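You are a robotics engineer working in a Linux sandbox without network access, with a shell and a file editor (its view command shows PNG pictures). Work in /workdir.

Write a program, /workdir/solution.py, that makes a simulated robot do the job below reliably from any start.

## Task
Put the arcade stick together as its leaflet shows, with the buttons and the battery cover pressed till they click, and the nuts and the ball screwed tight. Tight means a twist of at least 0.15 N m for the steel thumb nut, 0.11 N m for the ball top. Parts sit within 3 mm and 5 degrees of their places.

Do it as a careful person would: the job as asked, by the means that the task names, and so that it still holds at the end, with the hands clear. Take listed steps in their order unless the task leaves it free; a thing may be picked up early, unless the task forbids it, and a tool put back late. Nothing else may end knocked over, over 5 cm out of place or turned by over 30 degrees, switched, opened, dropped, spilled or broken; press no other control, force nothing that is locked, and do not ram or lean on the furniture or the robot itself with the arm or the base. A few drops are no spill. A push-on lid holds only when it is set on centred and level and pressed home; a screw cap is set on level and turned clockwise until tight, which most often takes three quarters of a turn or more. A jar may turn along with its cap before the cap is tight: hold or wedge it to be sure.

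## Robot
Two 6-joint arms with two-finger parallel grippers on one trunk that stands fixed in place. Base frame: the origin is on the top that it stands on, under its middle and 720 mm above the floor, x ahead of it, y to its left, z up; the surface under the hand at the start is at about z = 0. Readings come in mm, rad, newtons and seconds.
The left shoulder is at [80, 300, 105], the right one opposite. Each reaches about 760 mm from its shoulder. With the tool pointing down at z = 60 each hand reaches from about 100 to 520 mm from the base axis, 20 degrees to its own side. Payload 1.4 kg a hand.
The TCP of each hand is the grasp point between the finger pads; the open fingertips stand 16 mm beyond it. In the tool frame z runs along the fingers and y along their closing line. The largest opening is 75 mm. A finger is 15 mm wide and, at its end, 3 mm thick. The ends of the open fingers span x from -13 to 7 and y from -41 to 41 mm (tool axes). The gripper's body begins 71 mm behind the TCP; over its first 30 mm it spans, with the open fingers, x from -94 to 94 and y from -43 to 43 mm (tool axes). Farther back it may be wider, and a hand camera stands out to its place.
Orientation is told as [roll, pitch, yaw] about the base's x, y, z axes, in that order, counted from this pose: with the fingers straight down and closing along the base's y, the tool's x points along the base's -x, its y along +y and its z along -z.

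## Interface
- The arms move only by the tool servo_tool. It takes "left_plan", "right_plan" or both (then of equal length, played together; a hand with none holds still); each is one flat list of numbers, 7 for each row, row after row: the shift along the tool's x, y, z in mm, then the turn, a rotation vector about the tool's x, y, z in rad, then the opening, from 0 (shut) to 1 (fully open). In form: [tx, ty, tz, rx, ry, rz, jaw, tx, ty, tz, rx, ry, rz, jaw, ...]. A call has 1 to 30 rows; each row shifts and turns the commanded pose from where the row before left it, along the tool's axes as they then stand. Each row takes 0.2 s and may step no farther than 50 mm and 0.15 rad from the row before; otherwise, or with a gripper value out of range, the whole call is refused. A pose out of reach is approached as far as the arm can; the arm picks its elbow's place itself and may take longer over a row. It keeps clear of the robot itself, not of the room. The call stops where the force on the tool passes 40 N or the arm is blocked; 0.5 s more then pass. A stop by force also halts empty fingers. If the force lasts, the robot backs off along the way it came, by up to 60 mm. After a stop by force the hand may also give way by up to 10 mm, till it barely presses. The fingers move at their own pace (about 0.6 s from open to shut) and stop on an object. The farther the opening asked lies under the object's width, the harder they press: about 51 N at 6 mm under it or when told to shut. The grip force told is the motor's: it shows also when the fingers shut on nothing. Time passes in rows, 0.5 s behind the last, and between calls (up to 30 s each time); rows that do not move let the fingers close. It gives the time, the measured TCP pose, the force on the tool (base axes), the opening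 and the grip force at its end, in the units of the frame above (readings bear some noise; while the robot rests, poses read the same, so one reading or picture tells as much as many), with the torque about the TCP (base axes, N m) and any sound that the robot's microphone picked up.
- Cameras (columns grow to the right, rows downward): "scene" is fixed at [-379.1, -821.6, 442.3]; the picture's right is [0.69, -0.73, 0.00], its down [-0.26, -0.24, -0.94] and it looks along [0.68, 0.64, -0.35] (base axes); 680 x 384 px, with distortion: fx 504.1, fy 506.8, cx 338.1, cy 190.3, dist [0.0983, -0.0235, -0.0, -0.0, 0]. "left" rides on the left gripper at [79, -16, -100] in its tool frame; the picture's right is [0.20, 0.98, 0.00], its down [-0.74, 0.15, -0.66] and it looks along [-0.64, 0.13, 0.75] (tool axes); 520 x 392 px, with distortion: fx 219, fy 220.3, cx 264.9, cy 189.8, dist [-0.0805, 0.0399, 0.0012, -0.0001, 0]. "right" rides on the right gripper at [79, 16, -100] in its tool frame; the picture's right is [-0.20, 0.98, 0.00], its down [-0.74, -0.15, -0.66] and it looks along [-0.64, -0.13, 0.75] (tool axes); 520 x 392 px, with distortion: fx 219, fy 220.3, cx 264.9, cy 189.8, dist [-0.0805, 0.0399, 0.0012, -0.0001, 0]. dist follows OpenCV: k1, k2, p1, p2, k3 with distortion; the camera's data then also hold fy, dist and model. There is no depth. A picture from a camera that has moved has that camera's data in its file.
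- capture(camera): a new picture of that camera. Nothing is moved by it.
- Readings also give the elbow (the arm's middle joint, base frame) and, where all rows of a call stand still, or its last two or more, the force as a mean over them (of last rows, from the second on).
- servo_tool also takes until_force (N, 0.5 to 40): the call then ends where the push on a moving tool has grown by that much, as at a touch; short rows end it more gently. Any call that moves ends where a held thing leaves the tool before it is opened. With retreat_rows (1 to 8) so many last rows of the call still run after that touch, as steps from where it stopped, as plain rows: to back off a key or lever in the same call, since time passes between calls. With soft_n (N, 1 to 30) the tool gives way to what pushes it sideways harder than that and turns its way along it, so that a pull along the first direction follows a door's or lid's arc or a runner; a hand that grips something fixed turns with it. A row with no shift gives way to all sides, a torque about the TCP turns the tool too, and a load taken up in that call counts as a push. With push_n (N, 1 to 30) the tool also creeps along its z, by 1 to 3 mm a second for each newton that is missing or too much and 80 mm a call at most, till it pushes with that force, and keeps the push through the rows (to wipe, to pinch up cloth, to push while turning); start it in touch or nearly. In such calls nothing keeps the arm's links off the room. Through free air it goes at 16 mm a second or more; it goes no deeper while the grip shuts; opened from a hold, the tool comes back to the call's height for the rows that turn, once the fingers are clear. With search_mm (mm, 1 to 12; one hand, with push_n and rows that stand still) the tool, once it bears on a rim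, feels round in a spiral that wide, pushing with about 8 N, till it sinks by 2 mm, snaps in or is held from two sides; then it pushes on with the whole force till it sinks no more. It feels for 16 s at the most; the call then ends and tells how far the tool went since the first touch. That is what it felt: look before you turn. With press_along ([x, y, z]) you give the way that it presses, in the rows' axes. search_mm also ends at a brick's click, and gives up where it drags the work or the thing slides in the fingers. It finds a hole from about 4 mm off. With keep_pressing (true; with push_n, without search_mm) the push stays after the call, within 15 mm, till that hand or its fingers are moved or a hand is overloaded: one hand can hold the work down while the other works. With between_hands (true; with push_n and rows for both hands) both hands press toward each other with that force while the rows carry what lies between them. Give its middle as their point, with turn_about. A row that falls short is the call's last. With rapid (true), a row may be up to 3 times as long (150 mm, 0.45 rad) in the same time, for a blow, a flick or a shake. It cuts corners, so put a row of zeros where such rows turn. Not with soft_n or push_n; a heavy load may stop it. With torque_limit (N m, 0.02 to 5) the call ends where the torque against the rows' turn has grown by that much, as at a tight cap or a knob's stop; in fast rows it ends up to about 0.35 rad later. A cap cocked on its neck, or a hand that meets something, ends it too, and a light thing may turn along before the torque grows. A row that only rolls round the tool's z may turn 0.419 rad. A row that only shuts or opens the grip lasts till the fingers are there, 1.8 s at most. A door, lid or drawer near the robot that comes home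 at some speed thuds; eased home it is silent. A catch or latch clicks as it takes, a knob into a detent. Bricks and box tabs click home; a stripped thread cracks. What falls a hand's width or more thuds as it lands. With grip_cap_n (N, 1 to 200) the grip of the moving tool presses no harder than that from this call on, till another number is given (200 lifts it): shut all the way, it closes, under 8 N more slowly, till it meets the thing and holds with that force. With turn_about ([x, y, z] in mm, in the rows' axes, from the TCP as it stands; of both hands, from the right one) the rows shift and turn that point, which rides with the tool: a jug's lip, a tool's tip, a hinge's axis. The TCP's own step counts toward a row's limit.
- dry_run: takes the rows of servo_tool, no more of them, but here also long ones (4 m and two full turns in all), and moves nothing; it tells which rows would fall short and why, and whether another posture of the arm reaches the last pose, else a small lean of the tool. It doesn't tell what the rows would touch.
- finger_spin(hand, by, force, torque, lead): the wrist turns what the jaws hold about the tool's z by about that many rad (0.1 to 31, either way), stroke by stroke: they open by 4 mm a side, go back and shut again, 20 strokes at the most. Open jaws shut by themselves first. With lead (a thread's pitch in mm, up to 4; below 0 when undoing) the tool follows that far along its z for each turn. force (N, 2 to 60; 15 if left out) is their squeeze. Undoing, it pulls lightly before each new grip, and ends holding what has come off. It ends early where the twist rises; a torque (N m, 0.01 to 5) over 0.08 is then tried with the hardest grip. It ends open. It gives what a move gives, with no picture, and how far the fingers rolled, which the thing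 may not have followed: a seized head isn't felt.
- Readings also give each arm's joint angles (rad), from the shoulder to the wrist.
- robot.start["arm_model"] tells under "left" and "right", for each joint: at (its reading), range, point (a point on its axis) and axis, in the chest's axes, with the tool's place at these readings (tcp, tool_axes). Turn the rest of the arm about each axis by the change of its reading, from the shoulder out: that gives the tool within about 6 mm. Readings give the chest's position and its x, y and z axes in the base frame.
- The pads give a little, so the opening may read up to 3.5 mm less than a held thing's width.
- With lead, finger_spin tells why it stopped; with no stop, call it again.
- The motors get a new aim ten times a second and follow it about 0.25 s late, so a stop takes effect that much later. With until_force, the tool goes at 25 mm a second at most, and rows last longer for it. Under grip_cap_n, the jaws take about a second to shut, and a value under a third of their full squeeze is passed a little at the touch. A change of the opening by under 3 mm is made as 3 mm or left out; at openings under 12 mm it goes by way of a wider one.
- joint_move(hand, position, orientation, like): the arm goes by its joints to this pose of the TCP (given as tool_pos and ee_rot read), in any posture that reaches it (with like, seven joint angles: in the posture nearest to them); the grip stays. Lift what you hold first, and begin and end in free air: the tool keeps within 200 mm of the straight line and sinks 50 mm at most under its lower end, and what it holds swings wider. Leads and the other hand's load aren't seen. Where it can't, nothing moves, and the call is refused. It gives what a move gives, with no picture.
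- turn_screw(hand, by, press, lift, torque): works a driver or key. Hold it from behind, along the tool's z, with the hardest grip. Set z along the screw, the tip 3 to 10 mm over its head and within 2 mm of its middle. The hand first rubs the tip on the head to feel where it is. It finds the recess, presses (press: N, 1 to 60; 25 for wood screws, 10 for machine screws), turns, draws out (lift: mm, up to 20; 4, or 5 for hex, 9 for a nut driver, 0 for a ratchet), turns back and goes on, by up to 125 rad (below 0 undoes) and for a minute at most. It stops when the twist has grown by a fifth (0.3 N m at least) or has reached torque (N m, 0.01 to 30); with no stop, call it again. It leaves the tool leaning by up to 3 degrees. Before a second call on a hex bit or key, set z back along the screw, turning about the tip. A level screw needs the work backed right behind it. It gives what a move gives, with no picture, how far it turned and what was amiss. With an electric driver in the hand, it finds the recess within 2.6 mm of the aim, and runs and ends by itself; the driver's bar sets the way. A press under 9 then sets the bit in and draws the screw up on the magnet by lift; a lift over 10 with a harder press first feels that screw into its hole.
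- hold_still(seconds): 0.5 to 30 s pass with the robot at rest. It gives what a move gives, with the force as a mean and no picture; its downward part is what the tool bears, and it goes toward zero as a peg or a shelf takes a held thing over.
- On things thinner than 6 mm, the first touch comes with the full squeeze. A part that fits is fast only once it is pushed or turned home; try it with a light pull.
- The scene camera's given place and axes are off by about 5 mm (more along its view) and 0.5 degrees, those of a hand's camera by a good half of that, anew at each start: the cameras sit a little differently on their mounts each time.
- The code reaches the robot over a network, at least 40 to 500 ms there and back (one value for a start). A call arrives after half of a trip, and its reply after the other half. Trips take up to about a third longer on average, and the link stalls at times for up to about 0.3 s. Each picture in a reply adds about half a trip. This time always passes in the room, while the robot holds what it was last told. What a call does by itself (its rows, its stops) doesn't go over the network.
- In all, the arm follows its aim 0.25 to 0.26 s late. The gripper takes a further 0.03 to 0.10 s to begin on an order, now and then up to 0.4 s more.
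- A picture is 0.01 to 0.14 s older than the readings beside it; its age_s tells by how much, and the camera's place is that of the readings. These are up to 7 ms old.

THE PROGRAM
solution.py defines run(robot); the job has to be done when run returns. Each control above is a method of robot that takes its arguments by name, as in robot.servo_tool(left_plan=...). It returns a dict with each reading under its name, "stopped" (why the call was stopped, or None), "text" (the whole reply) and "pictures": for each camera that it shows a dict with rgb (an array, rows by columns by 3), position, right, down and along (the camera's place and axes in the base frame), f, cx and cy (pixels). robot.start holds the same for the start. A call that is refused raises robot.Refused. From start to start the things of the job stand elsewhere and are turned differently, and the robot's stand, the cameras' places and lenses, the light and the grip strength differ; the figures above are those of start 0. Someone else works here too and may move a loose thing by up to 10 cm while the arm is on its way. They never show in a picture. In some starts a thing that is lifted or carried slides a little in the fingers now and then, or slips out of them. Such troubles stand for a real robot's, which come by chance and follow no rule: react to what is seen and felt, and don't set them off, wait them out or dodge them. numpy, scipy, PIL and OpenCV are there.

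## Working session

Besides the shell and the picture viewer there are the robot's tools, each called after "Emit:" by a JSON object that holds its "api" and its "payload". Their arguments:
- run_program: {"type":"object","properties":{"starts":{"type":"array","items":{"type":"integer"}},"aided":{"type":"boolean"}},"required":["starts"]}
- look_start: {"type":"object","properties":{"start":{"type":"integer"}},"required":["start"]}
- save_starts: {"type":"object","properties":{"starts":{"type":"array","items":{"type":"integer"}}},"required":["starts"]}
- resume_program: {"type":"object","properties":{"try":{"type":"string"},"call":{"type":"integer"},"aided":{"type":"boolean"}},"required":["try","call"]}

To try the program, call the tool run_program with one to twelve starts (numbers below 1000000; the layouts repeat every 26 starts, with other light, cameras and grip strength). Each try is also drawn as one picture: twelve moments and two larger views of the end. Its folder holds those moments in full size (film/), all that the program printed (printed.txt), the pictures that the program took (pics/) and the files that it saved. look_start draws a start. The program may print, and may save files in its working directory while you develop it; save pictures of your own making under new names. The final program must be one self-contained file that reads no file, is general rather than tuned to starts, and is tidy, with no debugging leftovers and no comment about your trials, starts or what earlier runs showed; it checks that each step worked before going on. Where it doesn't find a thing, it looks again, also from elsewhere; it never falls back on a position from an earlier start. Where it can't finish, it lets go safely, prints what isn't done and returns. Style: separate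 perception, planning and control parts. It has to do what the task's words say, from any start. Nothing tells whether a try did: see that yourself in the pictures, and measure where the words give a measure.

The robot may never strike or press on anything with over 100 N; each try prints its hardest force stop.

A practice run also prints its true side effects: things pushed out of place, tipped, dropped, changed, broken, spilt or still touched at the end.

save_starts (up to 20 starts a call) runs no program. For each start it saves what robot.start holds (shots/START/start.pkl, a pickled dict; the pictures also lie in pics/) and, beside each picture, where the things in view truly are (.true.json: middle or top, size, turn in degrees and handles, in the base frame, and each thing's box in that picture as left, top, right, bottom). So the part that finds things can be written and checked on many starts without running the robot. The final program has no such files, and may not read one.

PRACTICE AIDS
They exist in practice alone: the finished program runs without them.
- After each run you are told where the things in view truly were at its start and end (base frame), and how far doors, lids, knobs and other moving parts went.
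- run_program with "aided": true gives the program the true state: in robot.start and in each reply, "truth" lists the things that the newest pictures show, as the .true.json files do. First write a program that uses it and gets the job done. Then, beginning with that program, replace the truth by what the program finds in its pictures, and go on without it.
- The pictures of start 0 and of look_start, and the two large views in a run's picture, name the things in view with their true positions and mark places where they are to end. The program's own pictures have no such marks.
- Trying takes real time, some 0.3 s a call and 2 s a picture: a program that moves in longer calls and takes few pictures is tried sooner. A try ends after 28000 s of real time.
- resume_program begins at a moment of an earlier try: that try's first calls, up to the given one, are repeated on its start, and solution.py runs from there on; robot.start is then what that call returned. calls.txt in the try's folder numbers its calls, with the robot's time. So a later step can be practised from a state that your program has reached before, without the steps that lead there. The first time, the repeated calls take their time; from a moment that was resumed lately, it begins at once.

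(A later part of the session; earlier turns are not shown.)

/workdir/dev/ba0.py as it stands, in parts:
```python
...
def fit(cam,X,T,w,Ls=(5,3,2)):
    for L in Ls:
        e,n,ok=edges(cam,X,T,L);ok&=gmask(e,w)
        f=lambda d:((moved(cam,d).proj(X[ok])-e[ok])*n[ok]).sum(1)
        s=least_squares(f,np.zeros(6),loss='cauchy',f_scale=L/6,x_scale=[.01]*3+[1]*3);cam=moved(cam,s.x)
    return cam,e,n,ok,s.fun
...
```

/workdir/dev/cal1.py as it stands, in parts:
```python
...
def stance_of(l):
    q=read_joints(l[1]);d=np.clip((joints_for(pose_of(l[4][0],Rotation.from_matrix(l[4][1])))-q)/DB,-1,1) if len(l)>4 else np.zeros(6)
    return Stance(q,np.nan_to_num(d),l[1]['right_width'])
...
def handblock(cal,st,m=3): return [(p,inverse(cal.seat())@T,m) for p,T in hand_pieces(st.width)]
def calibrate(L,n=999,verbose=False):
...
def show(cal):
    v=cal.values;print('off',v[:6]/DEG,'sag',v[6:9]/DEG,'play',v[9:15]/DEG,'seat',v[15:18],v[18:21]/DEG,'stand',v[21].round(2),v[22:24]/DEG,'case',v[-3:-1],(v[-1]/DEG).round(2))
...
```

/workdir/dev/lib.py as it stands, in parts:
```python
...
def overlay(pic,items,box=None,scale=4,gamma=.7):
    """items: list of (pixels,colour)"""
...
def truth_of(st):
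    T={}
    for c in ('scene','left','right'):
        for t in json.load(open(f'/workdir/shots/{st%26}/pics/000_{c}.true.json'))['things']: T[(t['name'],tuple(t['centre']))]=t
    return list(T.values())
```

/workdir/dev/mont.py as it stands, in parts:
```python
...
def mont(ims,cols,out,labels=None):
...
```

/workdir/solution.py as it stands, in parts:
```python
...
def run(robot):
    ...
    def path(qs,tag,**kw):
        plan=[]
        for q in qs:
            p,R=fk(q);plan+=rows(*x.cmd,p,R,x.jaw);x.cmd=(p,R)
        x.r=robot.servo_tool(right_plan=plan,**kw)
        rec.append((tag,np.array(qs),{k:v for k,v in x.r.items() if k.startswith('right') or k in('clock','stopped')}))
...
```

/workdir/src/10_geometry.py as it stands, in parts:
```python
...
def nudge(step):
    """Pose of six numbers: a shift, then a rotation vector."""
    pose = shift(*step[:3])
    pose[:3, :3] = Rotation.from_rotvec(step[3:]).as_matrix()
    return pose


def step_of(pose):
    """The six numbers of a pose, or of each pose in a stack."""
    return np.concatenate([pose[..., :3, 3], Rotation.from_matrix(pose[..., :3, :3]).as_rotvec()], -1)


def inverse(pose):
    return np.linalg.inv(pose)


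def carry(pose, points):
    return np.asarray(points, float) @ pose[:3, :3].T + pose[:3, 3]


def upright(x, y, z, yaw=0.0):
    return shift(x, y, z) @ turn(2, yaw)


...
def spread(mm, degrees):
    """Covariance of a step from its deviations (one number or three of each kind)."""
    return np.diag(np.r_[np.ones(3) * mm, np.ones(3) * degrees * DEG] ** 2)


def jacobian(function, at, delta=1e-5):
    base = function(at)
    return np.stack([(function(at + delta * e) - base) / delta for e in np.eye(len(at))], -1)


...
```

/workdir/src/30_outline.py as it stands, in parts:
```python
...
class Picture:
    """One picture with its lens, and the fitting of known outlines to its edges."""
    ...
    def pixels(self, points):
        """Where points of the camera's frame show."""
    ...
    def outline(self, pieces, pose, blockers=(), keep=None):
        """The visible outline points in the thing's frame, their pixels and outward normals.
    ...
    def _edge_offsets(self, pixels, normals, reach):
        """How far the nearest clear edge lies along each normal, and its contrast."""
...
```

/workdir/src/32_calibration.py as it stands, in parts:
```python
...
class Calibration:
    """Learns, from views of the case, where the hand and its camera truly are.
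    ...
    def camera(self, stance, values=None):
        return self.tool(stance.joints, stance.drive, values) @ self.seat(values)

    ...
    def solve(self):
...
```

```bash
cd /workdir && cat dev/lib.py dev/cal1.py dev/exp0.py dev/mont.py dev/fing.py solution.py; sed -n 1,60p dev/ba0.py
```

```text
import glob,pickle,json,sys,os
for _f in sorted(glob.glob('/workdir/src/*.py')):
    exec(compile(open(_f).read(),_f,'exec'),globals())
from mont import mont
np.set_printoptions(precision=2,suppress=True,linewidth=200)
def overlay(pic,items,box=None,scale=4,gamma=.7):
    """items: list of (pixels,colour)"""
    allp=np.vstack([i[0] for i in items]) if items else None
    if box is None:
        c=(allp.min(0)+allp.max(0))/2;h=max(np.ptp(allp,axis=0).max()/2+8,10);box=(c[0]-h,c[1]-h,c[0]+h,c[1]+h);scale=scale*75/(2*h)
    W=int((box[2]-box[0])*scale);H=int((box[3]-box[1])*scale)
    M=np.array([[scale,0,-box[0]*scale],[0,scale,-box[1]*scale]])
    im=cv2.warpAffine((255*(pic.rgb[:,:,::-1]/255.)**gamma).astype(np.uint8),M,(W,H),flags=cv2.INTER_CUBIC)
    for p,col in items:
        for u in p@M[:,:2].T+M[:,2]: cv2.circle(im,(int(u[0]*16),int(u[1]*16)),16,col,-1,cv2.LINE_AA,4)
    return im
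def truth_of(st):
    T={}
    for c in ('scene','left','right'):
        for t in json.load(open(f'/workdir/shots/{st%26}/pics/000_{c}.true.json'))['things']: T[(t['name'],tuple(t['centre']))]=t
    return list(T.values())
from lib import *
import time
from ba0 import rings
DB=np.array([5,11,8,10,9,6])*1e-3
def stance_of(l):
    q=read_joints(l[1]);d=np.clip((joints_for(pose_of(l[4][0],Rotation.from_matrix(l[4][1])))-q)/DB,-1,1) if len(l)>4 else np.zeros(6)
    return Stance(q,np.nan_to_num(d),l[1]['right_width'])
MARKS=sum(CASE_MARKS.values(),[])
def handblock(cal,st,m=3): return [(p,inverse(cal.seat())@T,m) for p,T in hand_pieces(st.width)]
def calibrate(L,n=999,verbose=False):
    cal=Calibration(inverse(read_tool(L[0][1]))@read_camera(L[0][2]));out=[]
    for k,l in enumerate(L[:n]):
        pic=Picture(l[2]);st=stance_of(l)
        if not cal.knows_case or len(cal.views)<3:
            r=rings(pic.rgb)
            if len(r)<4: continue
            O=np.array([[*RINGS[n],0.] for n in r]);U=np.array(list(r.values()));cam=cal.camera(st)
            ry=pic.rays(U)@cam[:3,:3].T;W=cam[:3,3]+ry*((46-cam[2,3])/ry[:,2])[:,None]
            a=O[:,0]+1j*O[:,1];b=W[:,0]+1j*W[:,1];yaw=np.angle(((b-b.mean())*np.conj(a-a.mean())).sum());c=b.mean()-a.mean()*np.exp(1j*yaw)
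            if not cal.knows_case: cal.add_case_place(upright(c.real,c.imag,46,yaw))
            pose,cov=cal.case_in_view(st);p0=pose
            for it in range(5):
                f=lambda s:np.r_[(pic.pixels(carry(pose@nudge(s),O))-U).ravel(),np.linalg.cholesky(np.linalg.inv(cov)).T@step_of(inverse(p0)@pose@nudge(s))]
                pose=pose@nudge(-np.linalg.lstsq(jacobian(f,np.zeros(6)),f(np.zeros(6)),rcond=None)[0])
            reach=3
        else: pose,cov=cal.case_in_view(st);reach=8
        t=time.time()
        fit=pic.fit(MARKS,pose,cov,handblock(cal,st)+[(s,pose,1) for s in CASE_STUDS],reach)
        t1=time.time()
        d=step_of(cal.seat()@pose@inverse(fit.pose)@inverse(cal.seat()))
        if fit.support>.5 and fit.seen>60: cal.add_view(st,fit);out.append((l,pic,st,fit))
        if verbose: print(k,fit.seen,'%.2f'%fit.support,d[:3],d[3:]/DEG,'%.2f %.2f'%(t1-t,time.time()-t1))
    return cal,out
def show(cal):
    v=cal.values;print('off',v[:6]/DEG,'sag',v[6:9]/DEG,'play',v[9:15]/DEG,'seat',v[15:18],v[18:21]/DEG,'stand',v[21].round(2),v[22:24]/DEG,'case',v[-3:-1],(v[-1]/DEG).round(2))
if __name__=='__main__':
    res={}
    for s in (0,7,8,13):
        L=pickle.load(open(f'/workdir/runs/007_start{s}/log.pkl','rb'))
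        cal,out=calibrate(L,verbose=s==8 and 0)
        show(cal);m=cal._misfits(cal.values);print(s,len(out),'chi2',np.percentile((m**2).sum(1),[50,90,100]),'support',np.percentile([o[3].support for o in out],[0,50]))
        res[s]=(cal.values,cal.nominal_seat,[(o[0],o[3].pose) for o in out])
    pickle.dump(res,open('/workdir/tmp/cal1.pkl','wb'))
    calibrate(pickle.load(open(f'/workdir/runs/007_start7/log.pkl','rb')),16,True)
import sys,os,time,pickle
import numpy as np
from kin import *
np.set_printoptions(precision=2,suppress=True,linewidth=200)
def pose(r): return np.array(r['right_tool_pos']),rpy2R(r['right_ee_rot'])
def rows(p0,R0_,p1,R1,jaw,v=40,w=0.13,extra=0):
    rv=Rot.from_matrix(R0_.T@R1).as_rotvec()
    n=int(max(1,np.ceil(np.linalg.norm(p1-p0)/v),np.ceil(np.linalg.norm(rv)/w)))
    out=[];R=R0_
    for i in range(n):
        out+=list(R.T@(p1-p0)/n)+list(rv/n)+[jaw]
        R=R@Rot.from_rotvec(rv/n).as_matrix()
    out+=[0,0,0,0,0,0,jaw]*extra
    return [float(x) for x in out]
class X:
    def __init__(s,robot): s.robot=robot;s.r=robot.start;s.log=[];s.jaw=1.0;s.cmd=pose(s.r)
    def go(s,p,rpy,jaw=None,extra=0,v=40,quiet=False,**kw):
        if jaw is not None: s.jaw=jaw
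        p0,R=s.cmd;p=np.array(p,float);R1=rpy if np.shape(rpy)==(3,3) else rpy2R(np.radians(rpy))
        s.r=r=s.robot.servo_tool(right_plan=rows(p0,R,p,R1,s.jaw,extra=extra,v=v),**kw)
        p1,R2=pose(r);s.cmd=(p,R1)
        if not quiet: print('go',p,np.degrees(R2rpy(R1)).round(),'m %.2f'%margin(ik(p,R1)),'err',p1-p,np.degrees(Rot.from_matrix(R2@R1.T).as_rotvec()),r['right_contact_force'],r['right_width'],r['stopped'],r['clock'])
    def snap(s,tag='',cam='right'):
        c=s.robot.capture(camera=cam);s.log.append((tag,{k:v for k,v in s.r.items() if k!='pictures'},c['pictures'][cam],c.get('truth'),s.cmd))
        return c['pictures'][cam]
    def save(s): pickle.dump(s.log,open('log.pkl','wb'))
import sys,cv2,numpy as np,glob,os
def mont(ims,cols,out,labels=None):
    h=max(i.shape[0] for i in ims);w=max(i.shape[1] for i in ims)
    rows=(len(ims)+cols-1)//cols
    M=np.zeros((rows*h,cols*w,3),np.uint8)
    for k,i in enumerate(ims):
        i=i.copy()
        if labels: cv2.putText(i,str(labels[k]),(3,i.shape[0]-6),0,0.5,(0,255,255),1)
        M[k//cols*h:k//cols*h+i.shape[0],k%cols*w:k%cols*w+i.shape[1]]=i
    cv2.imwrite(out,M)
if __name__=='__main__':
    cols=int(sys.argv[1]);sc=float(sys.argv[2]);fs=sys.argv[3:]
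    mont([cv2.resize(cv2.imread(f),None,fx=sc,fy=sc,interpolation=cv2.INTER_CUBIC if sc>1 else cv2.INTER_AREA) for f in fs],cols,'/workdir/tmp/m.png',[os.path.basename(f)[:-4] for f in fs])
from ba0 import *
L=[l for l in pickle.load(open('/workdir/runs/008_start7/log.pkl','rb')) if l[0]=='finger']
RM=np.array([[-0.2026, 0.9793, 0.0],[-0.7384,-0.1528,-0.6568],[-0.6432,-0.1331,0.754]]).T
cam=Cam(L[0][2]);cam.R=RM;cam.t=np.array([78.8,16.3,-99.6])
def tri(a,b,side):
    r=cam.rays(np.array([a,b])/2+[90,130]-.25);o=[cam.t-[0,side*37.45,0],cam.t]
    s=np.linalg.lstsq(np.c_[r[0],-r[1]],o[1]-o[0],rcond=None)[0]
    return (o[0]+s[0]*r[0]+o[1]+s[1]*r[1])/2,np.linalg.norm(o[0]+s[0]*r[0]-o[1]-s[1]*r[1])
for n,a,b,s in (('Ltip',(229,82),(347,62),-1),('Lkink',(192,137),(327,118),-1),('Louter',(83,270),(238,271),-1),('Lbase',(32,373),(222,360),-1),('Rtip',(476,40),(350,61),1),('Rkink',(522,93),(373,114),1),('Router',(697,218),(476,246),1),('Rcorner',(724,259),(485,294),1)):
    print(n,*tri(a,b,s))
def onplane(a,y):
    r=cam.rays(np.array([a])/2+[90,130]-.25)[0];return cam.t+r*(y-cam.t[1])/r[1]-[0,y,0]
for n,a,y in (('L far vertex',(243,108),-37.45),('L far',(250,200),-37.45),('L far bottom',(262,318),-37.45),('L ridge',(229,90),-37.45),('L ridge',(190,185),-37.45),('L ridge',(150,283),-37.45),('R far',(530,350),37.45),('R near',(575,235),37.45)):
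    print(n,onplane(a,y))
ims=[cv2.resize((255*(l[2]['rgb'][140:215,x0:x0+75,::-1]/255.)**.55).astype(np.uint8),None,fx=6,fy=6,interpolation=cv2.INTER_CUBIC) for l,x0 in ((L[0],170),(L[0],305),(L[4],228))]
mont(ims,3,'/workdir/tmp/m.png')
import sys
sys.path.insert(0,'/workdir/dev')
from exp0 import *
def run(robot):
    x=X(robot)
    def go(*a,**k): x.go(*a,quiet=True,**k)
    rec=[]
    def path(qs,tag,**kw):
        plan=[]
        for q in qs:
            p,R=fk(q);plan+=rows(*x.cmd,p,R,x.jaw);x.cmd=(p,R)
        x.r=robot.servo_tool(right_plan=plan,**kw)
        rec.append((tag,np.array(qs),{k:v for k,v in x.r.items() if k.startswith('right') or k in('clock','stopped')}))
    p,R=x.cmd
    go(p+[0,0,60],[0,-10,0])
    go([300,-400,190],[0,-15,0],jaw=0.4)
    go([300,-220,110],[0,0,0])
    rng=np.random.default_rng(1)
    q0=ik(*x.cmd);q=q0.copy()
    path([q],'start');path([q]*5,'wait');path([q]*5,'wait')
    for d in [1]*10+[-1]*16+[1]*10:
        q=q+d*0.003;path([q],'stair')
    for k in range(12):
        q=q0+rng.uniform(-.08,.08,6);path([q]*2,'jump')
        path([q+a*np.ones(6) for a in (.024,-.021,.018,-.015,.012,-.009,.006,-.003,0)],'dither1')
    for k in range(12):
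        q=q0+rng.uniform(-.08,.08,6);path([q]*2,'jump')
        path([q+a*np.ones(6) for a in np.repeat([.018,-.015,.012,-.009,.006,-.003,0],2)],'dither2')
    for k in range(12):
        s=rng.choice([-1,1],6);q=q0+rng.uniform(-.05,.05,6);path([q-s*.06]*2,'jump')
        path([q-s*.06*(1-t) for t in np.linspace(0,1,11)[1:]],'slow')
        path([q]*4,'wait')
    for k in range(6):
        P=np.array([300,-220,110])+rng.uniform(-20,20,3)*[1,1,0];R=rpy2R([0,0,rng.uniform(-.5,.5)])
        path([ik(P+[0,0,20],R)]*2,'jump')
        for z in (5,0,-3,-6,-9,-12,-20): path([ik(P+[0,0,z],R)],'down')
    pickle.dump(rec,open('rec.pkl','wb'))
import sys;sys.path.insert(0,'/workdir/dev')
from cam0 import *
from kin import *
from mont import mont
from scipy.ndimage import map_coordinates,gaussian_filter1d
from scipy.optimize import least_squares
np.set_printoptions(precision=2,suppress=True,linewidth=200)
RING={'red':(4,3),'yellow':(52,11),'green':(100,9),'blue':(0,-51),'orange':(48,-43),'purple':(96,-45)}
HUE={'red':0,'orange':22,'yellow':50,'green':120,'blue':210,'purple':285}
def rings(rgb):
    hsv=cv2.cvtColor(cv2.GaussianBlur(rgb,(0,0),.7).astype(np.float32)/255,cv2.COLOR_RGB2HSV)
    f=rgb.astype(np.float32);ch=cv2.GaussianBlur(f,(0,0),.7);ch=ch.max(2)-ch.min(2)
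    out={}
    for n,h in HUE.items():
        dh=np.abs((hsv[...,0]-h+180)%360-180)
        m=((dh<{'red':13,'orange':13,'yellow':15,'green':40,'blue':20,'purple':30}[n])&(ch>24)&(hsv[...,1]>.3)).astype(np.uint8)
        cs,hi=cv2.findContours(m,cv2.RETR_CCOMP,cv2.CHAIN_APPROX_NONE)
        best=None
        for c,hh in zip(cs,hi[0] if hi is not None else []):
            if hh[3]<0 or len(c)<25: continue
            a=cv2.contourArea(c);A=cv2.contourArea(cs[hh[3]]);e=cv2.fitEllipse(c)
            if not .3<a/A<.7 or abs(a/(np.pi*e[1][0]*e[1][1]/4)-1)>.06: continue
            if f[int(e[0][1]),int(e[0][0])].max()>70: continue
            if best is None or a>best[0]: best=(a,e[0])
        if best: out[n]=best[1]
    return out
def edges(cam,X,T,L=4):
    uv=cam.proj(X);t=cam.proj(X+T*.1)-uv;t/=np.linalg.norm(t,axis=1)[:,None];n=np.c_[t[:,1],-t[:,0]]
    s=np.arange(-L-2,L+2.01,.25)
    P=uv[:,None]+s[None,:,None]*n[:,None]
    img=cam.rgb.astype(np.float32)
    prof=0
    for k in (-1,0,1):
        Q=(P+k*t[:,None]).astype(np.float32);prof=prof+cv2.remap(img,Q[...,0],Q[...,1],cv2.INTER_CUBIC)/3
    g=np.linalg.norm(gaussian_filter1d(prof,2.5,axis=1,order=1),axis=2)*4
    g[:,:8]=0;g[:,-8:]=0
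    i=(g*np.exp(-.5*(s/L)**2)).argmax(1);r=np.arange(len(i))
    for _ in range(3):
        i=i+(g[r,i+1]>g[r,i])-(g[r,i-1]>g[r,i]).astype(int)
    a,b,c=g[r,i-1],g[r,i],g[r,i+1]
    off=s[i]+.25*.5*(a-c)/np.minimum(a-2*b+c,-1e-6)
    h,w=img.shape[:2]
    ok=(b>5)&(a>0)&(c>0)&(uv[:,0]>6)&(uv[:,0]<w-7)&(uv[:,1]>6)&(uv[:,1]<h-7)&(((X-cam.t)@cam.R)[:,2]>20)
    return uv+off[:,None]*n,n,ok
P0=np.array([*sum(RING.values(),()),21.5,15.2, 61,64,105,64,12.2, -14,60,27.5,15.5, -88,-8,22.5,22.5, 135,88],float)
def model(p):
    X=[];T=[];G=[]
    def circ(c,r,g,n=32):
        a=np.arange(n)*2*np.pi/n;X.append(np.c_[c[0]+r*np.cos(a),c[1]+r*np.sin(a),0*a]);T.append(np.c_[-np.sin(a),np.cos(a),0*a]);G.extend([g]*n)
    def rect(c,hx,hy,g,step):
        k=np.array([[-1,-1],[1,-1],[1,1],[-1,1],[-1,-1]])
        for i in range(4):
            n=step[i%2];t=(np.arange(n)+1.)/(n+1);q=(k[i]+t[:,None]*(k[i+1]-k[i]))*[hx,hy]+c
            X.append(np.c_[q,0*t]);T.append(np.tile([*(k[i+1]-k[i])/2,0],(n,1)));G.extend([g]*n)
    for i in range(6): circ(p[2*i:2*i+2],p[12],0);circ(p[2*i:2*i+2],p[13],1)
    circ(p[14:16],p[18],2,24);circ(p[16:18],p[18],2,24)
    rect(p[19:21],p[21],p[22],3,(14,8));rect(p[23:25],p[25],p[26],4,(12,12));rect((0,0),p[27],p[28],5,(40,28))
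    return np.vstack(X),np.vstack(T),np.array(G)
def moved(cam,d):
    c=Cam.__new__(Cam);c.__dict__=dict(cam.__dict__);c.R=cam.R@Rot.from_rotvec(d[:3]).as_matrix();c.t=cam.t+d[3:];return c
```

View /workdir/start0/pics/000_scene.png

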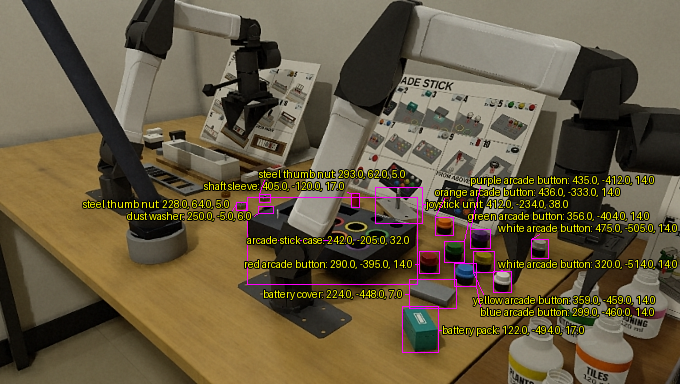

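```bash
cd /workdir && ls runs runs/006_start7 runs/006_start7/pics | head -80; python3 -c "
import pickle
L=pickle.load(open('runs/006_start7/log.pkl','rb'))
for e in L: print(e[0], e[1]['right_tool_pos'], e[1]['right_ee_rot'], e[1]['right_width'])
L=pickle.load(open('runs/008_start7/log.pkl','rb'))
for e in L: print(e[0], e[1]['right_tool_pos'], e[1]['right_ee_rot'], e[1]['right_width'])
"
```

```text
runs:
003_start7
004_start7
005_start7
006_start7
007_start0
007_start13
007_start7
007_start8
008_start7
009_start7
009_start8

runs/006_start7:
calls.txt
film
film.png
log.pkl
pics
printed.txt
solution.py

runs/006_start7/pics:
000_left.json
000_left.png
000_right.json
000_right.png
000_scene.json
000_scene.png
005_right.json
005_right.png
007_right.json
007_right.png
009_right.json
009_right.png
011_right.json
011_right.png
014_right.json
014_right.png
016_right.json
016_right.png
018_right.json
018_right.png
021_right.json
021_right.png
023_right.json
023_right.png
025_right.json
025_right.png
028_right.json
028_right.png
030_right.json
030_right.png
032_right.json
032_right.png
036_right.json
036_right.png
038_right.json
038_right.png
040_right.json
040_right.png
043_right.json
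043_right.png
045_right.json
045_right.png
047_right.json
047_right.png
049_right.json
049_right.png
052_right.json
052_right.png
054_right.json
054_right.png
058_right.json
058_right.png
060_right.json
060_right.png
062_right.json
062_right.png
065_right.json
leaf [580.6, -352.1, 262.3] [-0.005, -0.969, 0.007] 74.9
leaf [583.7, -269.3, 258.5] [0.002, -0.962, -0.003] 74.9
leaf [583.5, -190.4, 260.1] [0.0, -0.96, 0.0] 74.9
leaf [582.7, -110.0, 260.2] [0.005, -0.958, -0.005] 74.9
leaf [581.8, -65.7, 258.8] [0.009, -0.96, -0.007] 74.9
leaf [542.1, -31.1, 144.9] [-0.075, -0.9, 0.061] 74.9
leaf [539.2, -111.5, 180.6] [0.045, -0.986, -0.057] 74.9
leaf [542.3, -189.8, 170.4] [0.009, -0.964, -0.009] 74.9
leaf [542.2, -269.9, 168.9] [0.005, -0.96, -0.007] 74.9
leaf [541.0, -349.7, 169.5] [0.009, -0.963, -0.007] 74.9
leaf [517.3, -340.3, 119.2] [0.01, -0.641, 0.003] 74.9
leaf [513.1, -190.0, 109.7] [0.002, -0.606, 0.014] 74.9
leaf [516.1, -39.1, 109.3] [0.0, -0.609, -0.004] 74.9
joy [415.0, -201.3, 126.4] [0.0, -0.444, -0.002] 74.9
ball [466.2, -133.1, 96.0] [0.002, -0.505, 0.34] 74.9
ball [488.4, -87.4, 51.0] [0.011, -0.526, 0.363] 74.9
sleeve [454.3, 1.7, 80.3] [0.005, -0.536, 0.522] 74.9
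sleeve [398.6, -1.7, 39.5] [-0.007, -0.487, 0.525] 74.9
nut [301.7, 60.9, 109.1] [-0.019, -0.209, 0.866] 74.9
nut [298.6, 61.4, 35.9] [0.0, -0.183, 0.868] 74.9
washer [225.0, 1.0, 98.8] [0.0, 0.018, 0.888] 74.9
washer [216.9, -3.6, 38.4] [0.0, 0.011, 0.874] 74.9
cover [263.7, -439.2, 130.9] [0.005, -0.004, -0.531] 74.9
cover [273.0, -442.2, 59.1] [0.004, -0.003, -0.52] 74.9
batt [222.6, -496.8, 57.8] [-0.003, 0.014, -1.031] 74.9
buttons [379.3, -452.6, 60.3] [0.007, -0.017, -0.55] 74.9
bay [372.8, -209.7, 96.8] [0.007, 0.019, 0.016] 74.9
well [323.3, -118.8, 100.5] [-0.002, 0.017, -0.005] 74.9
c [296.9, -219.5, 149.1] [0.009, -0.08, 0.004] 0.0
finger [400.5, -199.7, 257.4] [0.019, -1.028, -0.014] 74.9
finger [400.5, -199.9, 257.4] [0.01, -1.03, -0.005] 56.2
finger [400.7, -200.0, 257.8] [0.012, -1.032, -0.009] 37.8
finger [400.4, -199.9, 257.9] [0.004, -1.035, 0.0] 19.1
finger [400.5, -200.1, 257.8] [0.004, -1.035, 0.0] 0.0
sleeve [419.8, -22.8, 43.8] [0.01, -0.609, 0.185] 74.9
sleeve [445.2, -23.9, 37.0] [0.019, -0.616, -0.168] 74.9
nut [498.4, -15.8, 38.7] [0.017, -0.632, -0.187] 74.9
ball [498.6, -54.3, 27.6] [-0.002, -0.613, -0.175] 74.9
washer [243.0, -10.4, 37.6] [-0.005, -0.445, 1.032] 74.9
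nut [297.1, 44.4, 34.9] [0.009, -0.605, 0.615] 74.9
stud [336.7, -147.3, 72.4] [0.03, -0.525, 0.021] 74.9
joy [364.7, -157.7, 70.9] [0.082, -0.431, 0.037] 74.9
button [403.1, -439.1, 55.2] [0.039, -0.647, 0.201] 74.9
button [353.8, -439.6, 43.2] [0.077, -0.623, 0.031] 74.9
button [252.4, -418.7, 46.1] [0.056, -0.627, 0.202] 74.9
cover [185.7, -401.6, 35.9] [0.052, -0.464, 0.217] 74.9
```

```bash
cd /workdir/dev && cat > v1.py <<'E'
from lib import *
L=pickle.load(open('/workdir/runs/006_start7/log.pkl','rb'))
g=lambda l:(255*(l[2]['rgb'][:,:,::-1]/255.)**.75).astype(np.uint8)
mont([g(l) for l in L[13:25]],3,'/workdir/tmp/m.png',[l[0] for l in L[13:25]])
L=pickle.load(open('/workdir/runs/008_start7/log.pkl','rb'))
mont([g(l) for l in L[5:]],3,'/workdir/tmp/m2.png',[l[0] for l in L[5:]])
E
python3 v1.py
```

```text
(no output)
```

View /workdir/tmp/m.png

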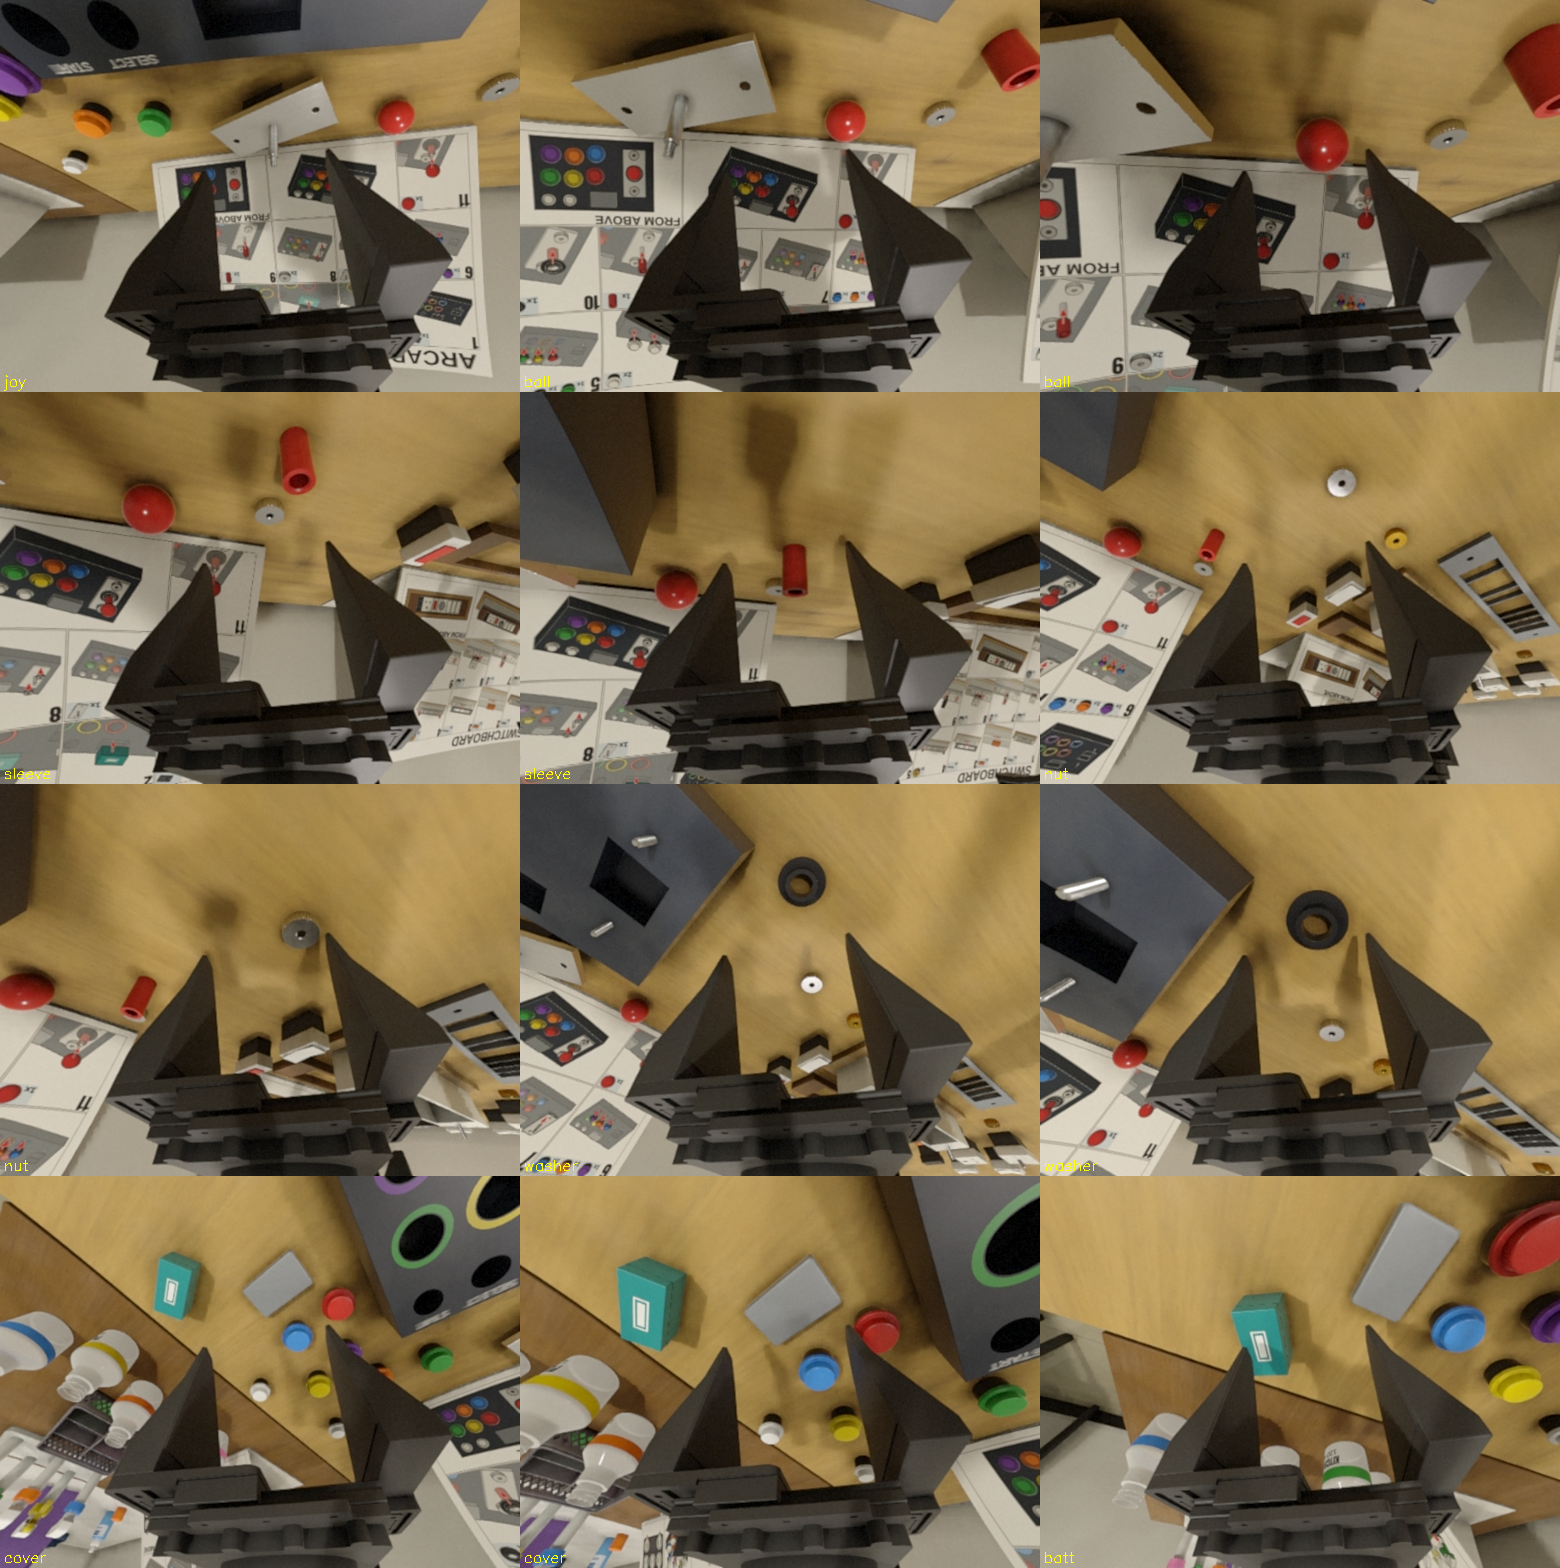

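View /workdir/tmp/m2.png

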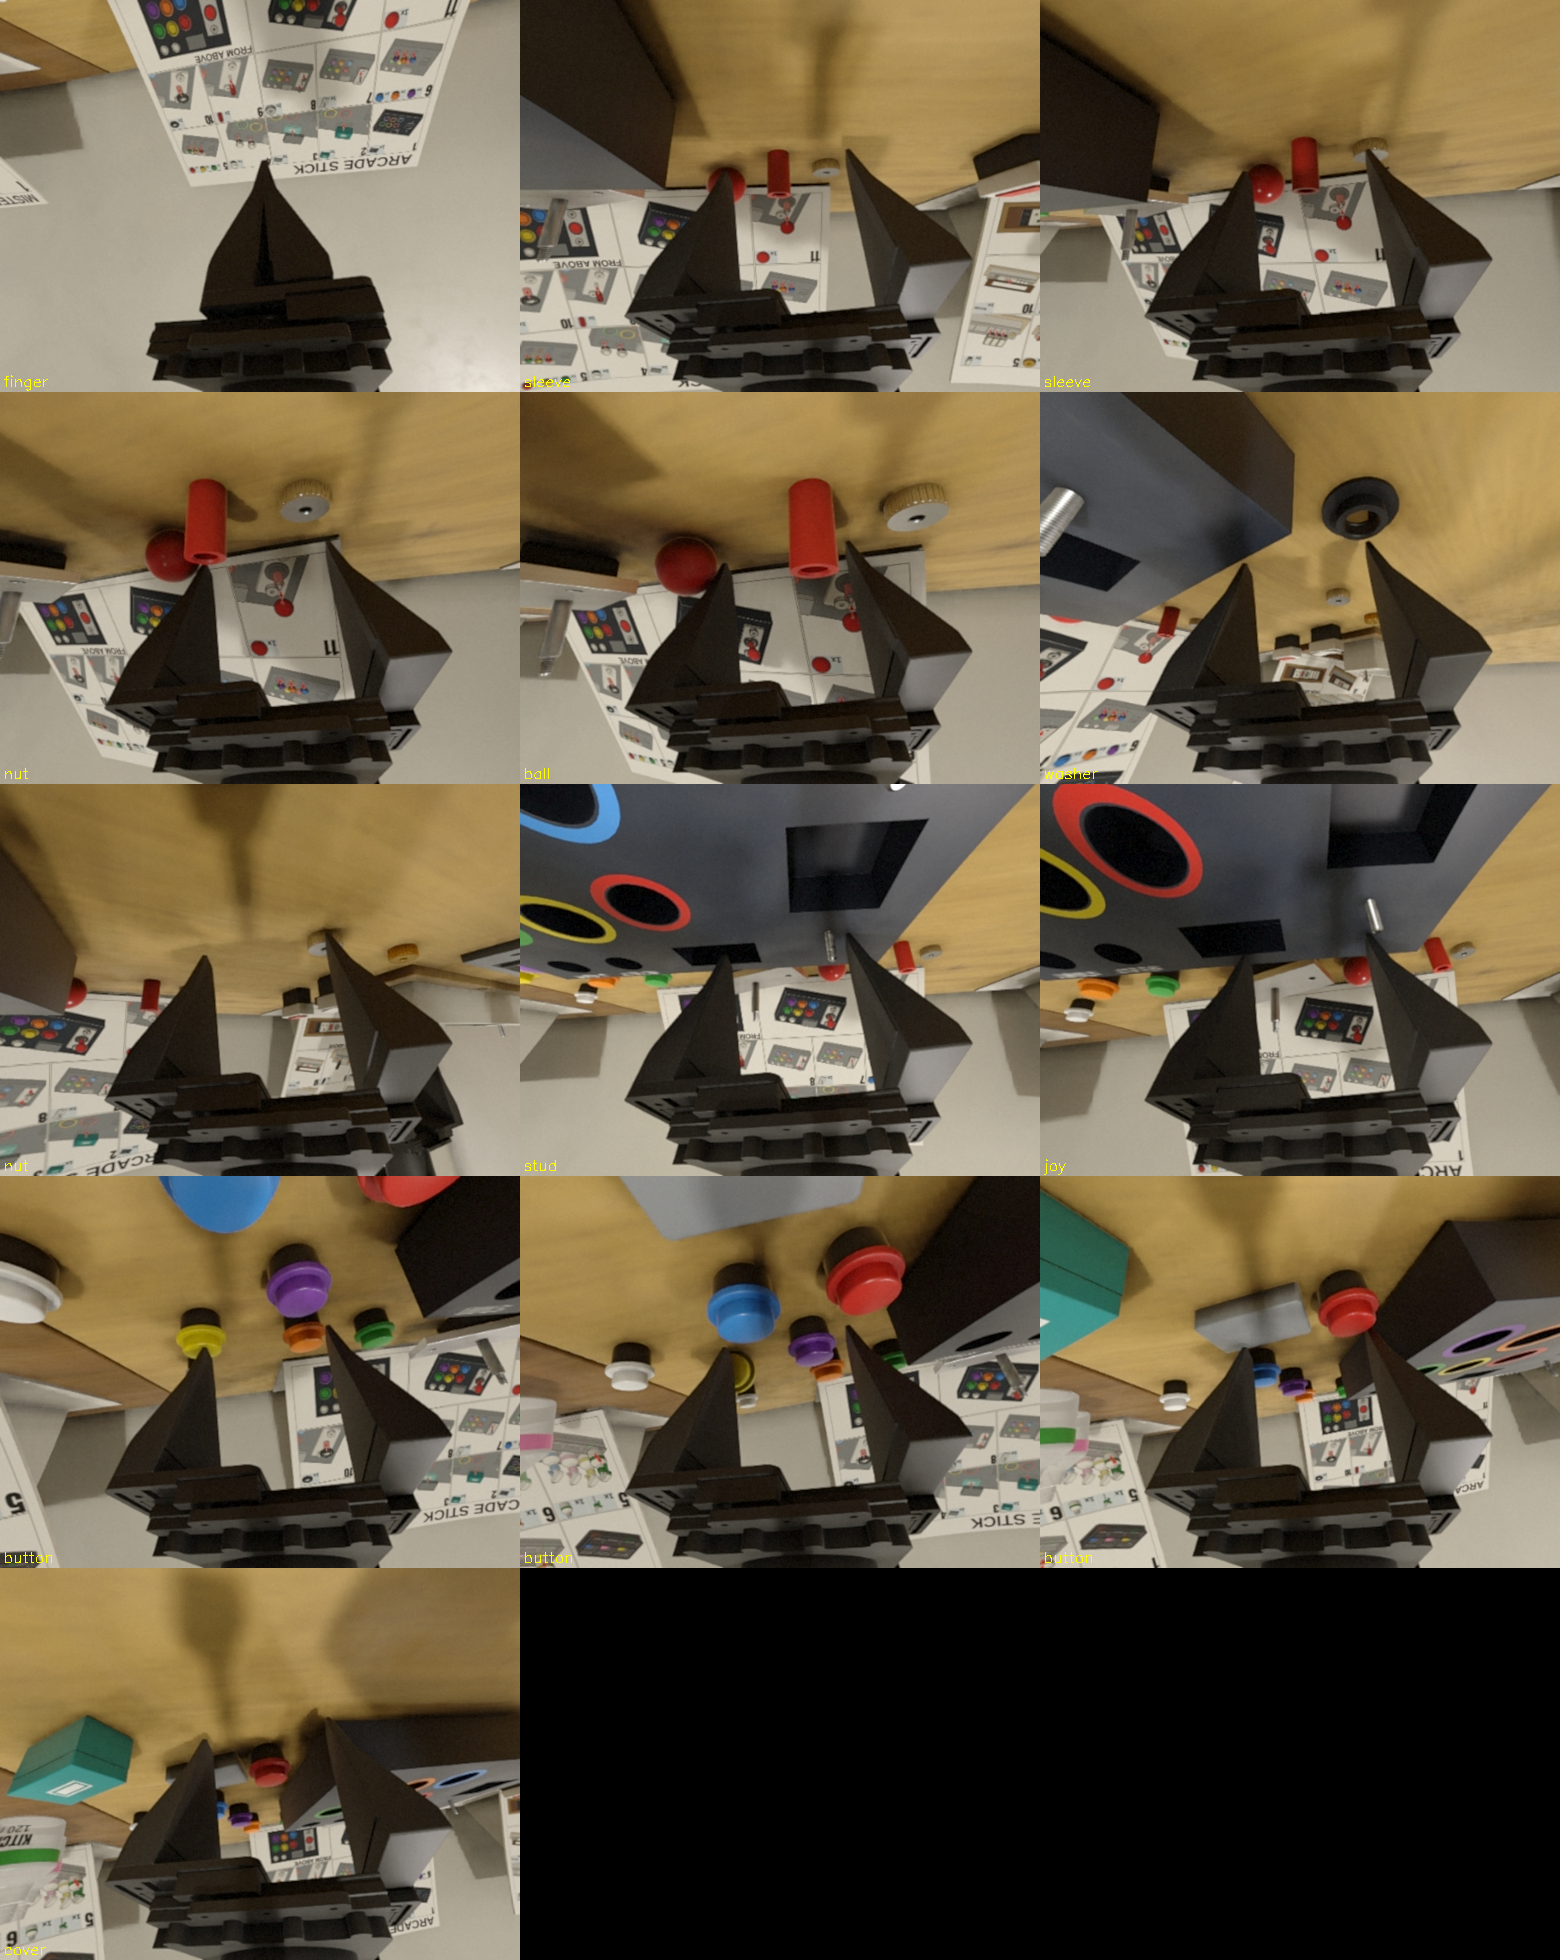

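```bash
cd /workdir/dev && cat > shp.py <<'E'
from cal1 import *
def getcal(s=7):
    f=f'/workdir/tmp/cal_{s}.pkl'
    L=pickle.load(open(f'/workdir/runs/007_start{s}/log.pkl','rb'))
    if os.path.exists(f):
        cal=Calibration(None);cal.__dict__=pickle.load(open(f,'rb'))
    else:
        cal,_=calibrate(L);pickle.dump(cal.__dict__,open(f,'wb'))
    return cal
def views(cal,run,sel=None):
    L=pickle.load(open(f'/workdir/runs/{run}/log.pkl','rb'));V=[]
    for k,l in enumerate(L):
        if sel is not None and k not in sel: continue
        st=stance_of(l);pic=Picture(l[2]);V.append(dict(pic=pic,cam=cal.camera(st),block=handblock(cal,st),tag=f'{run[:3]}.{k}',st=st))
    return V
def shapefit(V,build,p0,sig,place,yawfree=False,nsig=(0.7,0.2),maxd=260,extra=lambda cam:[],reach=6,show=True,minsup=.55,keep=None,zsig=1.5):
    p=np.array(p0,float);place=np.array(place,float);n=len(p)
    def P(pl): return upright(pl[0],pl[1],pl[2],pl[3])
    U=[]
    for v in V:
        pose=inverse(v['cam'])@P(place)
        if pose[2,3]<30 or np.linalg.norm(pose[:3,3])>maxd: continue
        f=v['pic'].fit(build(p),pose,spread([3,3,.5],[.1,.1,2 if yawfree else .01]),v['block']+extra(v['cam']),reach,keep)
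        if f.seen>25 and f.support>minsup: U.append(dict(v,d=np.zeros(6),pose=f.pose,sup=f.support))
    print('views',[(u['tag'],round(u['sup'],2)) for u in U])
    for u in U: u['d']=step_of(inverse(P(place))@u['cam']@u['pose'])
    x=np.r_[p,place,np.concatenate([u['d'] for u in U])];x0=np.r_[p0,place,np.zeros(6*len(U))]
    S=np.r_[sig,5,5,zsig,.1 if yawfree else 1e-4,np.tile(np.r_[[nsig[0]]*3,[nsig[1]*DEG]*3],len(U))]
    from scipy.spatial import cKDTree
    for it,win in enumerate((3,2.5,2,1.5,1.5,1.5)):
        H=np.diag(S**-2.);g=-(x-x0)/S**2;rs=[]
        for k,u in enumerate(U):
            pic=u['pic'];idx=np.r_[np.arange(n+4),n+4+6*k+np.arange(6)]
            def pose_(y): return inverse(u['cam'])@P(y[n:n+4])@nudge(y[n+4:])
            y=x[idx];pcs=build(y[:n]);pose=pose_(y)
            pts,px,nr=pic.outline(pcs,pose,u['block']+extra(u['cam']),keep);u['px']=px
            if len(pts)<8: continue
            off,con=pic._edge_offsets(px,nr,win);u['ed']=px+off[:,None]*nr
            allp=np.vstack([q.points for q in pcs]);dd,j=cKDTree(allp).query(pts,2)
            # owner corner pair: find best segment
            own=[]
            for a in pts:
                v=allp-a;dist=np.linalg.norm(v,axis=1);i=dist.argmin()
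                if dist[i]<.02: own.append((i,i,0));continue
                c=(v@v[i])/dist/dist[i];jj=(c+1e-7*dist).argmin();own.append((i,jj,dist[i]/(dist[i]+dist[jj])))
            i,jj,t=map(np.array,zip(*own))
            def f(y):
                A=np.vstack([q.points for q in build(y[:n])]) if np.any(y[:n]!=x[:n]) else allp
                return (pic.pixels(carry(pose_(y),A[i]*(1-t[:,None])+A[jj]*t[:,None]))*nr).sum(1)
            J=jacobian(f,y,1e-4);w=np.clip((con-2)/8,0,1)/(1+(off/(win/3))**2)/.6**2
            H[np.ix_(idx,idx)]+=J.T@(w[:,None]*J);g[idx]+=J.T@(w*off);rs.append(off)
        x=x+np.linalg.solve(H,g)
    print('p',x[:n],'\nsd',np.sqrt(np.diag(np.linalg.inv(H)))[:n],'place',x[n:n+3],x[n+3]/DEG,'med',np.median(np.abs(np.concatenate(rs))).round(2))
    U.sort(key=lambda u:-np.ptp(u['px'],axis=0).max() if len(u['px']) else 0)
    return x[:n],[overlay(u['pic'],[(u['px'],(0,255,0))]) for u in U[:5] if len(u['px'])]
if __name__=='__main__':
    for t in truth_of(7): print(t['name'],t['centre'],t['size'],t.get('yaw'))
    cal=getcal();show(cal)
E
python3 shp.py
```

```text
arcade stick case [296.0, -213.0, 32.0] [270.0, 176.0, 64.0] -95.0
joystick unit [467.0, -208.0, 38.0] [52.0, 116.0, 76.0] 20.0
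shaft sleeve [421.0, 0.0, 17.0] [18.0, 18.0, 33.0] -91.0
dust washer [217.0, -23.0, 6.0] [42.0, 40.0, 11.0] -94.0
battery pack [197.0, -503.0, 17.0] [54.0, 30.0, 33.0] -63.0
battery cover [264.0, -426.0, 7.0] [62.0, 38.0, 14.0] -91.0
white arcade button [499.0, -491.0, 14.0] [28.0, 28.0, 28.0] -79.0
white arcade button [360.0, -533.0, 14.0] [28.0, 28.0, 28.0] -99.0
red arcade button [317.0, -388.0, 14.0] [34.0, 34.0, 28.0] -90.0
yellow arcade button [400.0, -463.0, 14.0] [34.0, 34.0, 28.0] -87.0
green arcade button [449.0, -329.0, 14.0] [34.0, 34.0, 28.0] -68.0
blue arcade button [322.0, -443.0, 14.0] [34.0, 34.0, 28.0] -73.0
orange arcade button [437.0, -395.0, 14.0] [34.0, 34.0, 28.0] -81.0
purple arcade button [379.0, -411.0, 14.0] [34.0, 34.0, 28.0] -81.0
steel thumb nut [288.0, 60.0, 5.0] [23.0, 23.0, 9.0] -89.0
steel thumb nut [478.0, 6.0, 5.0] [23.0, 23.0, 9.0] -65.0
off [ 0.   -0.33 -0.12  4.35  3.66 -0.18] sag [0.38 0.03 1.11] play [-0.15 -0.05 -0.01 -0.05 -0.11 -0.05] seat [-0.61  0.14 -1.39] [-0.2   0.08 -0.  ] stand -8.76 [-0.06 -0.63] case [ 280.75 -220.8 ] -96.22
```

```bash
cd /workdir/dev && cat > t1.py <<'E'
from shp import *
for s in (0,7,8,13):
    L=pickle.load(open(f'/workdir/runs/007_start{s}/log.pkl','rb'))
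    cal=getcal(s);show(cal)
    for k in (0,20,55):
        T=L[k][3]
        T=T if isinstance(T,list) else T
        print([ (t['centre'],t.get('yaw')) for t in T if 'case' in t['name']] if isinstance(T,list) else T)
print(L[0][3][:3])
E
python3 t1.py
```

```text
off [-0.   -0.61  0.46  0.71 -0.06 -2.32] sag [0.84 0.12 0.96] play [-0.11 -0.03 -0.   -0.04 -0.08 -0.06] seat [ 0.5   0.97 -1.91] [-0.07 -0.16 -0.04] stand -4.22 [ 0.09 -0.86] case [ 236.82 -206.53] -84.16
[([242.0, -205.0, 32.0], -84.0)]
[([242.0, -205.0, 32.0], -84.0)]
[([242.0, -205.0, 32.0], -84.0)]
off [ 0.   -0.33 -0.12  4.35  3.66 -0.18] sag [0.38 0.03 1.11] play [-0.15 -0.05 -0.01 -0.05 -0.11 -0.05] seat [-0.61  0.14 -1.39] [-0.2   0.08 -0.  ] stand -8.76 [-0.06 -0.63] case [ 280.75 -220.8 ] -96.22
[([296.0, -213.0, 32.0], -95.0)]
[([296.0, -213.0, 32.0], -95.0)]
[([296.0, -213.0, 32.0], -95.0)]
off [-0.01 -0.2   0.6  -0.57 -1.14 -1.59] sag [ 0.52 -0.01  0.52] play [-0.15 -0.03 -0.01 -0.02 -0.06 -0.05] seat [-0.38  0.56 -5.7 ] [ 0.24 -0.38 -0.03] stand -2.61 [-0.13 -0.88] case [ 344.27 -190.35] -88.75
[([345.0, -192.0, 32.0], -89.0)]
[([345.0, -192.0, 32.0], -89.0)]
[([345.0, -192.0, 32.0], -89.0)]
off [ 0.02 -0.54  0.16 -0.9   0.61  2.46] sag [0.44 0.02 0.61] play [-0.17 -0.04 -0.02 -0.03 -0.09 -0.05] seat [-3.83 -2.47 -2.43] [ 0.12 -0.29  0.06] stand -3.23 [-0.04 -0.44] case [ 339.04 -154.41] -90.54
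[([335.0, -155.0, 32.0], -90.0)]
[([335.0, -155.0, 32.0], -90.0)]
[([335.0, -155.0, 32.0], -90.0)]
[{'name': 'arcade stick case', 'centre': [335.0, -155.0, 32.0], 'size': [270.0, 176.0, 64.0], 'yaw': -90.0, 'tilt': 0, 'foot_top_z': [0.0, 65.0]}, {'name': 'joystick unit', 'centre': [486.0, -133.0, 38.0], 'size': [52.0, 116.0, 76.0], 'yaw': 3.0, 'tilt': 0, 'foot_top_z': [0.0, 76.0]}, {'name': 'shaft sleeve', 'centre': [496.0, -13.0, 17.0], 'size': [18.0, 18.0, 33.0], 'yaw': -75.0, 'tilt': 0, 'foot_top_z': [0.0, 33.0]}]
```

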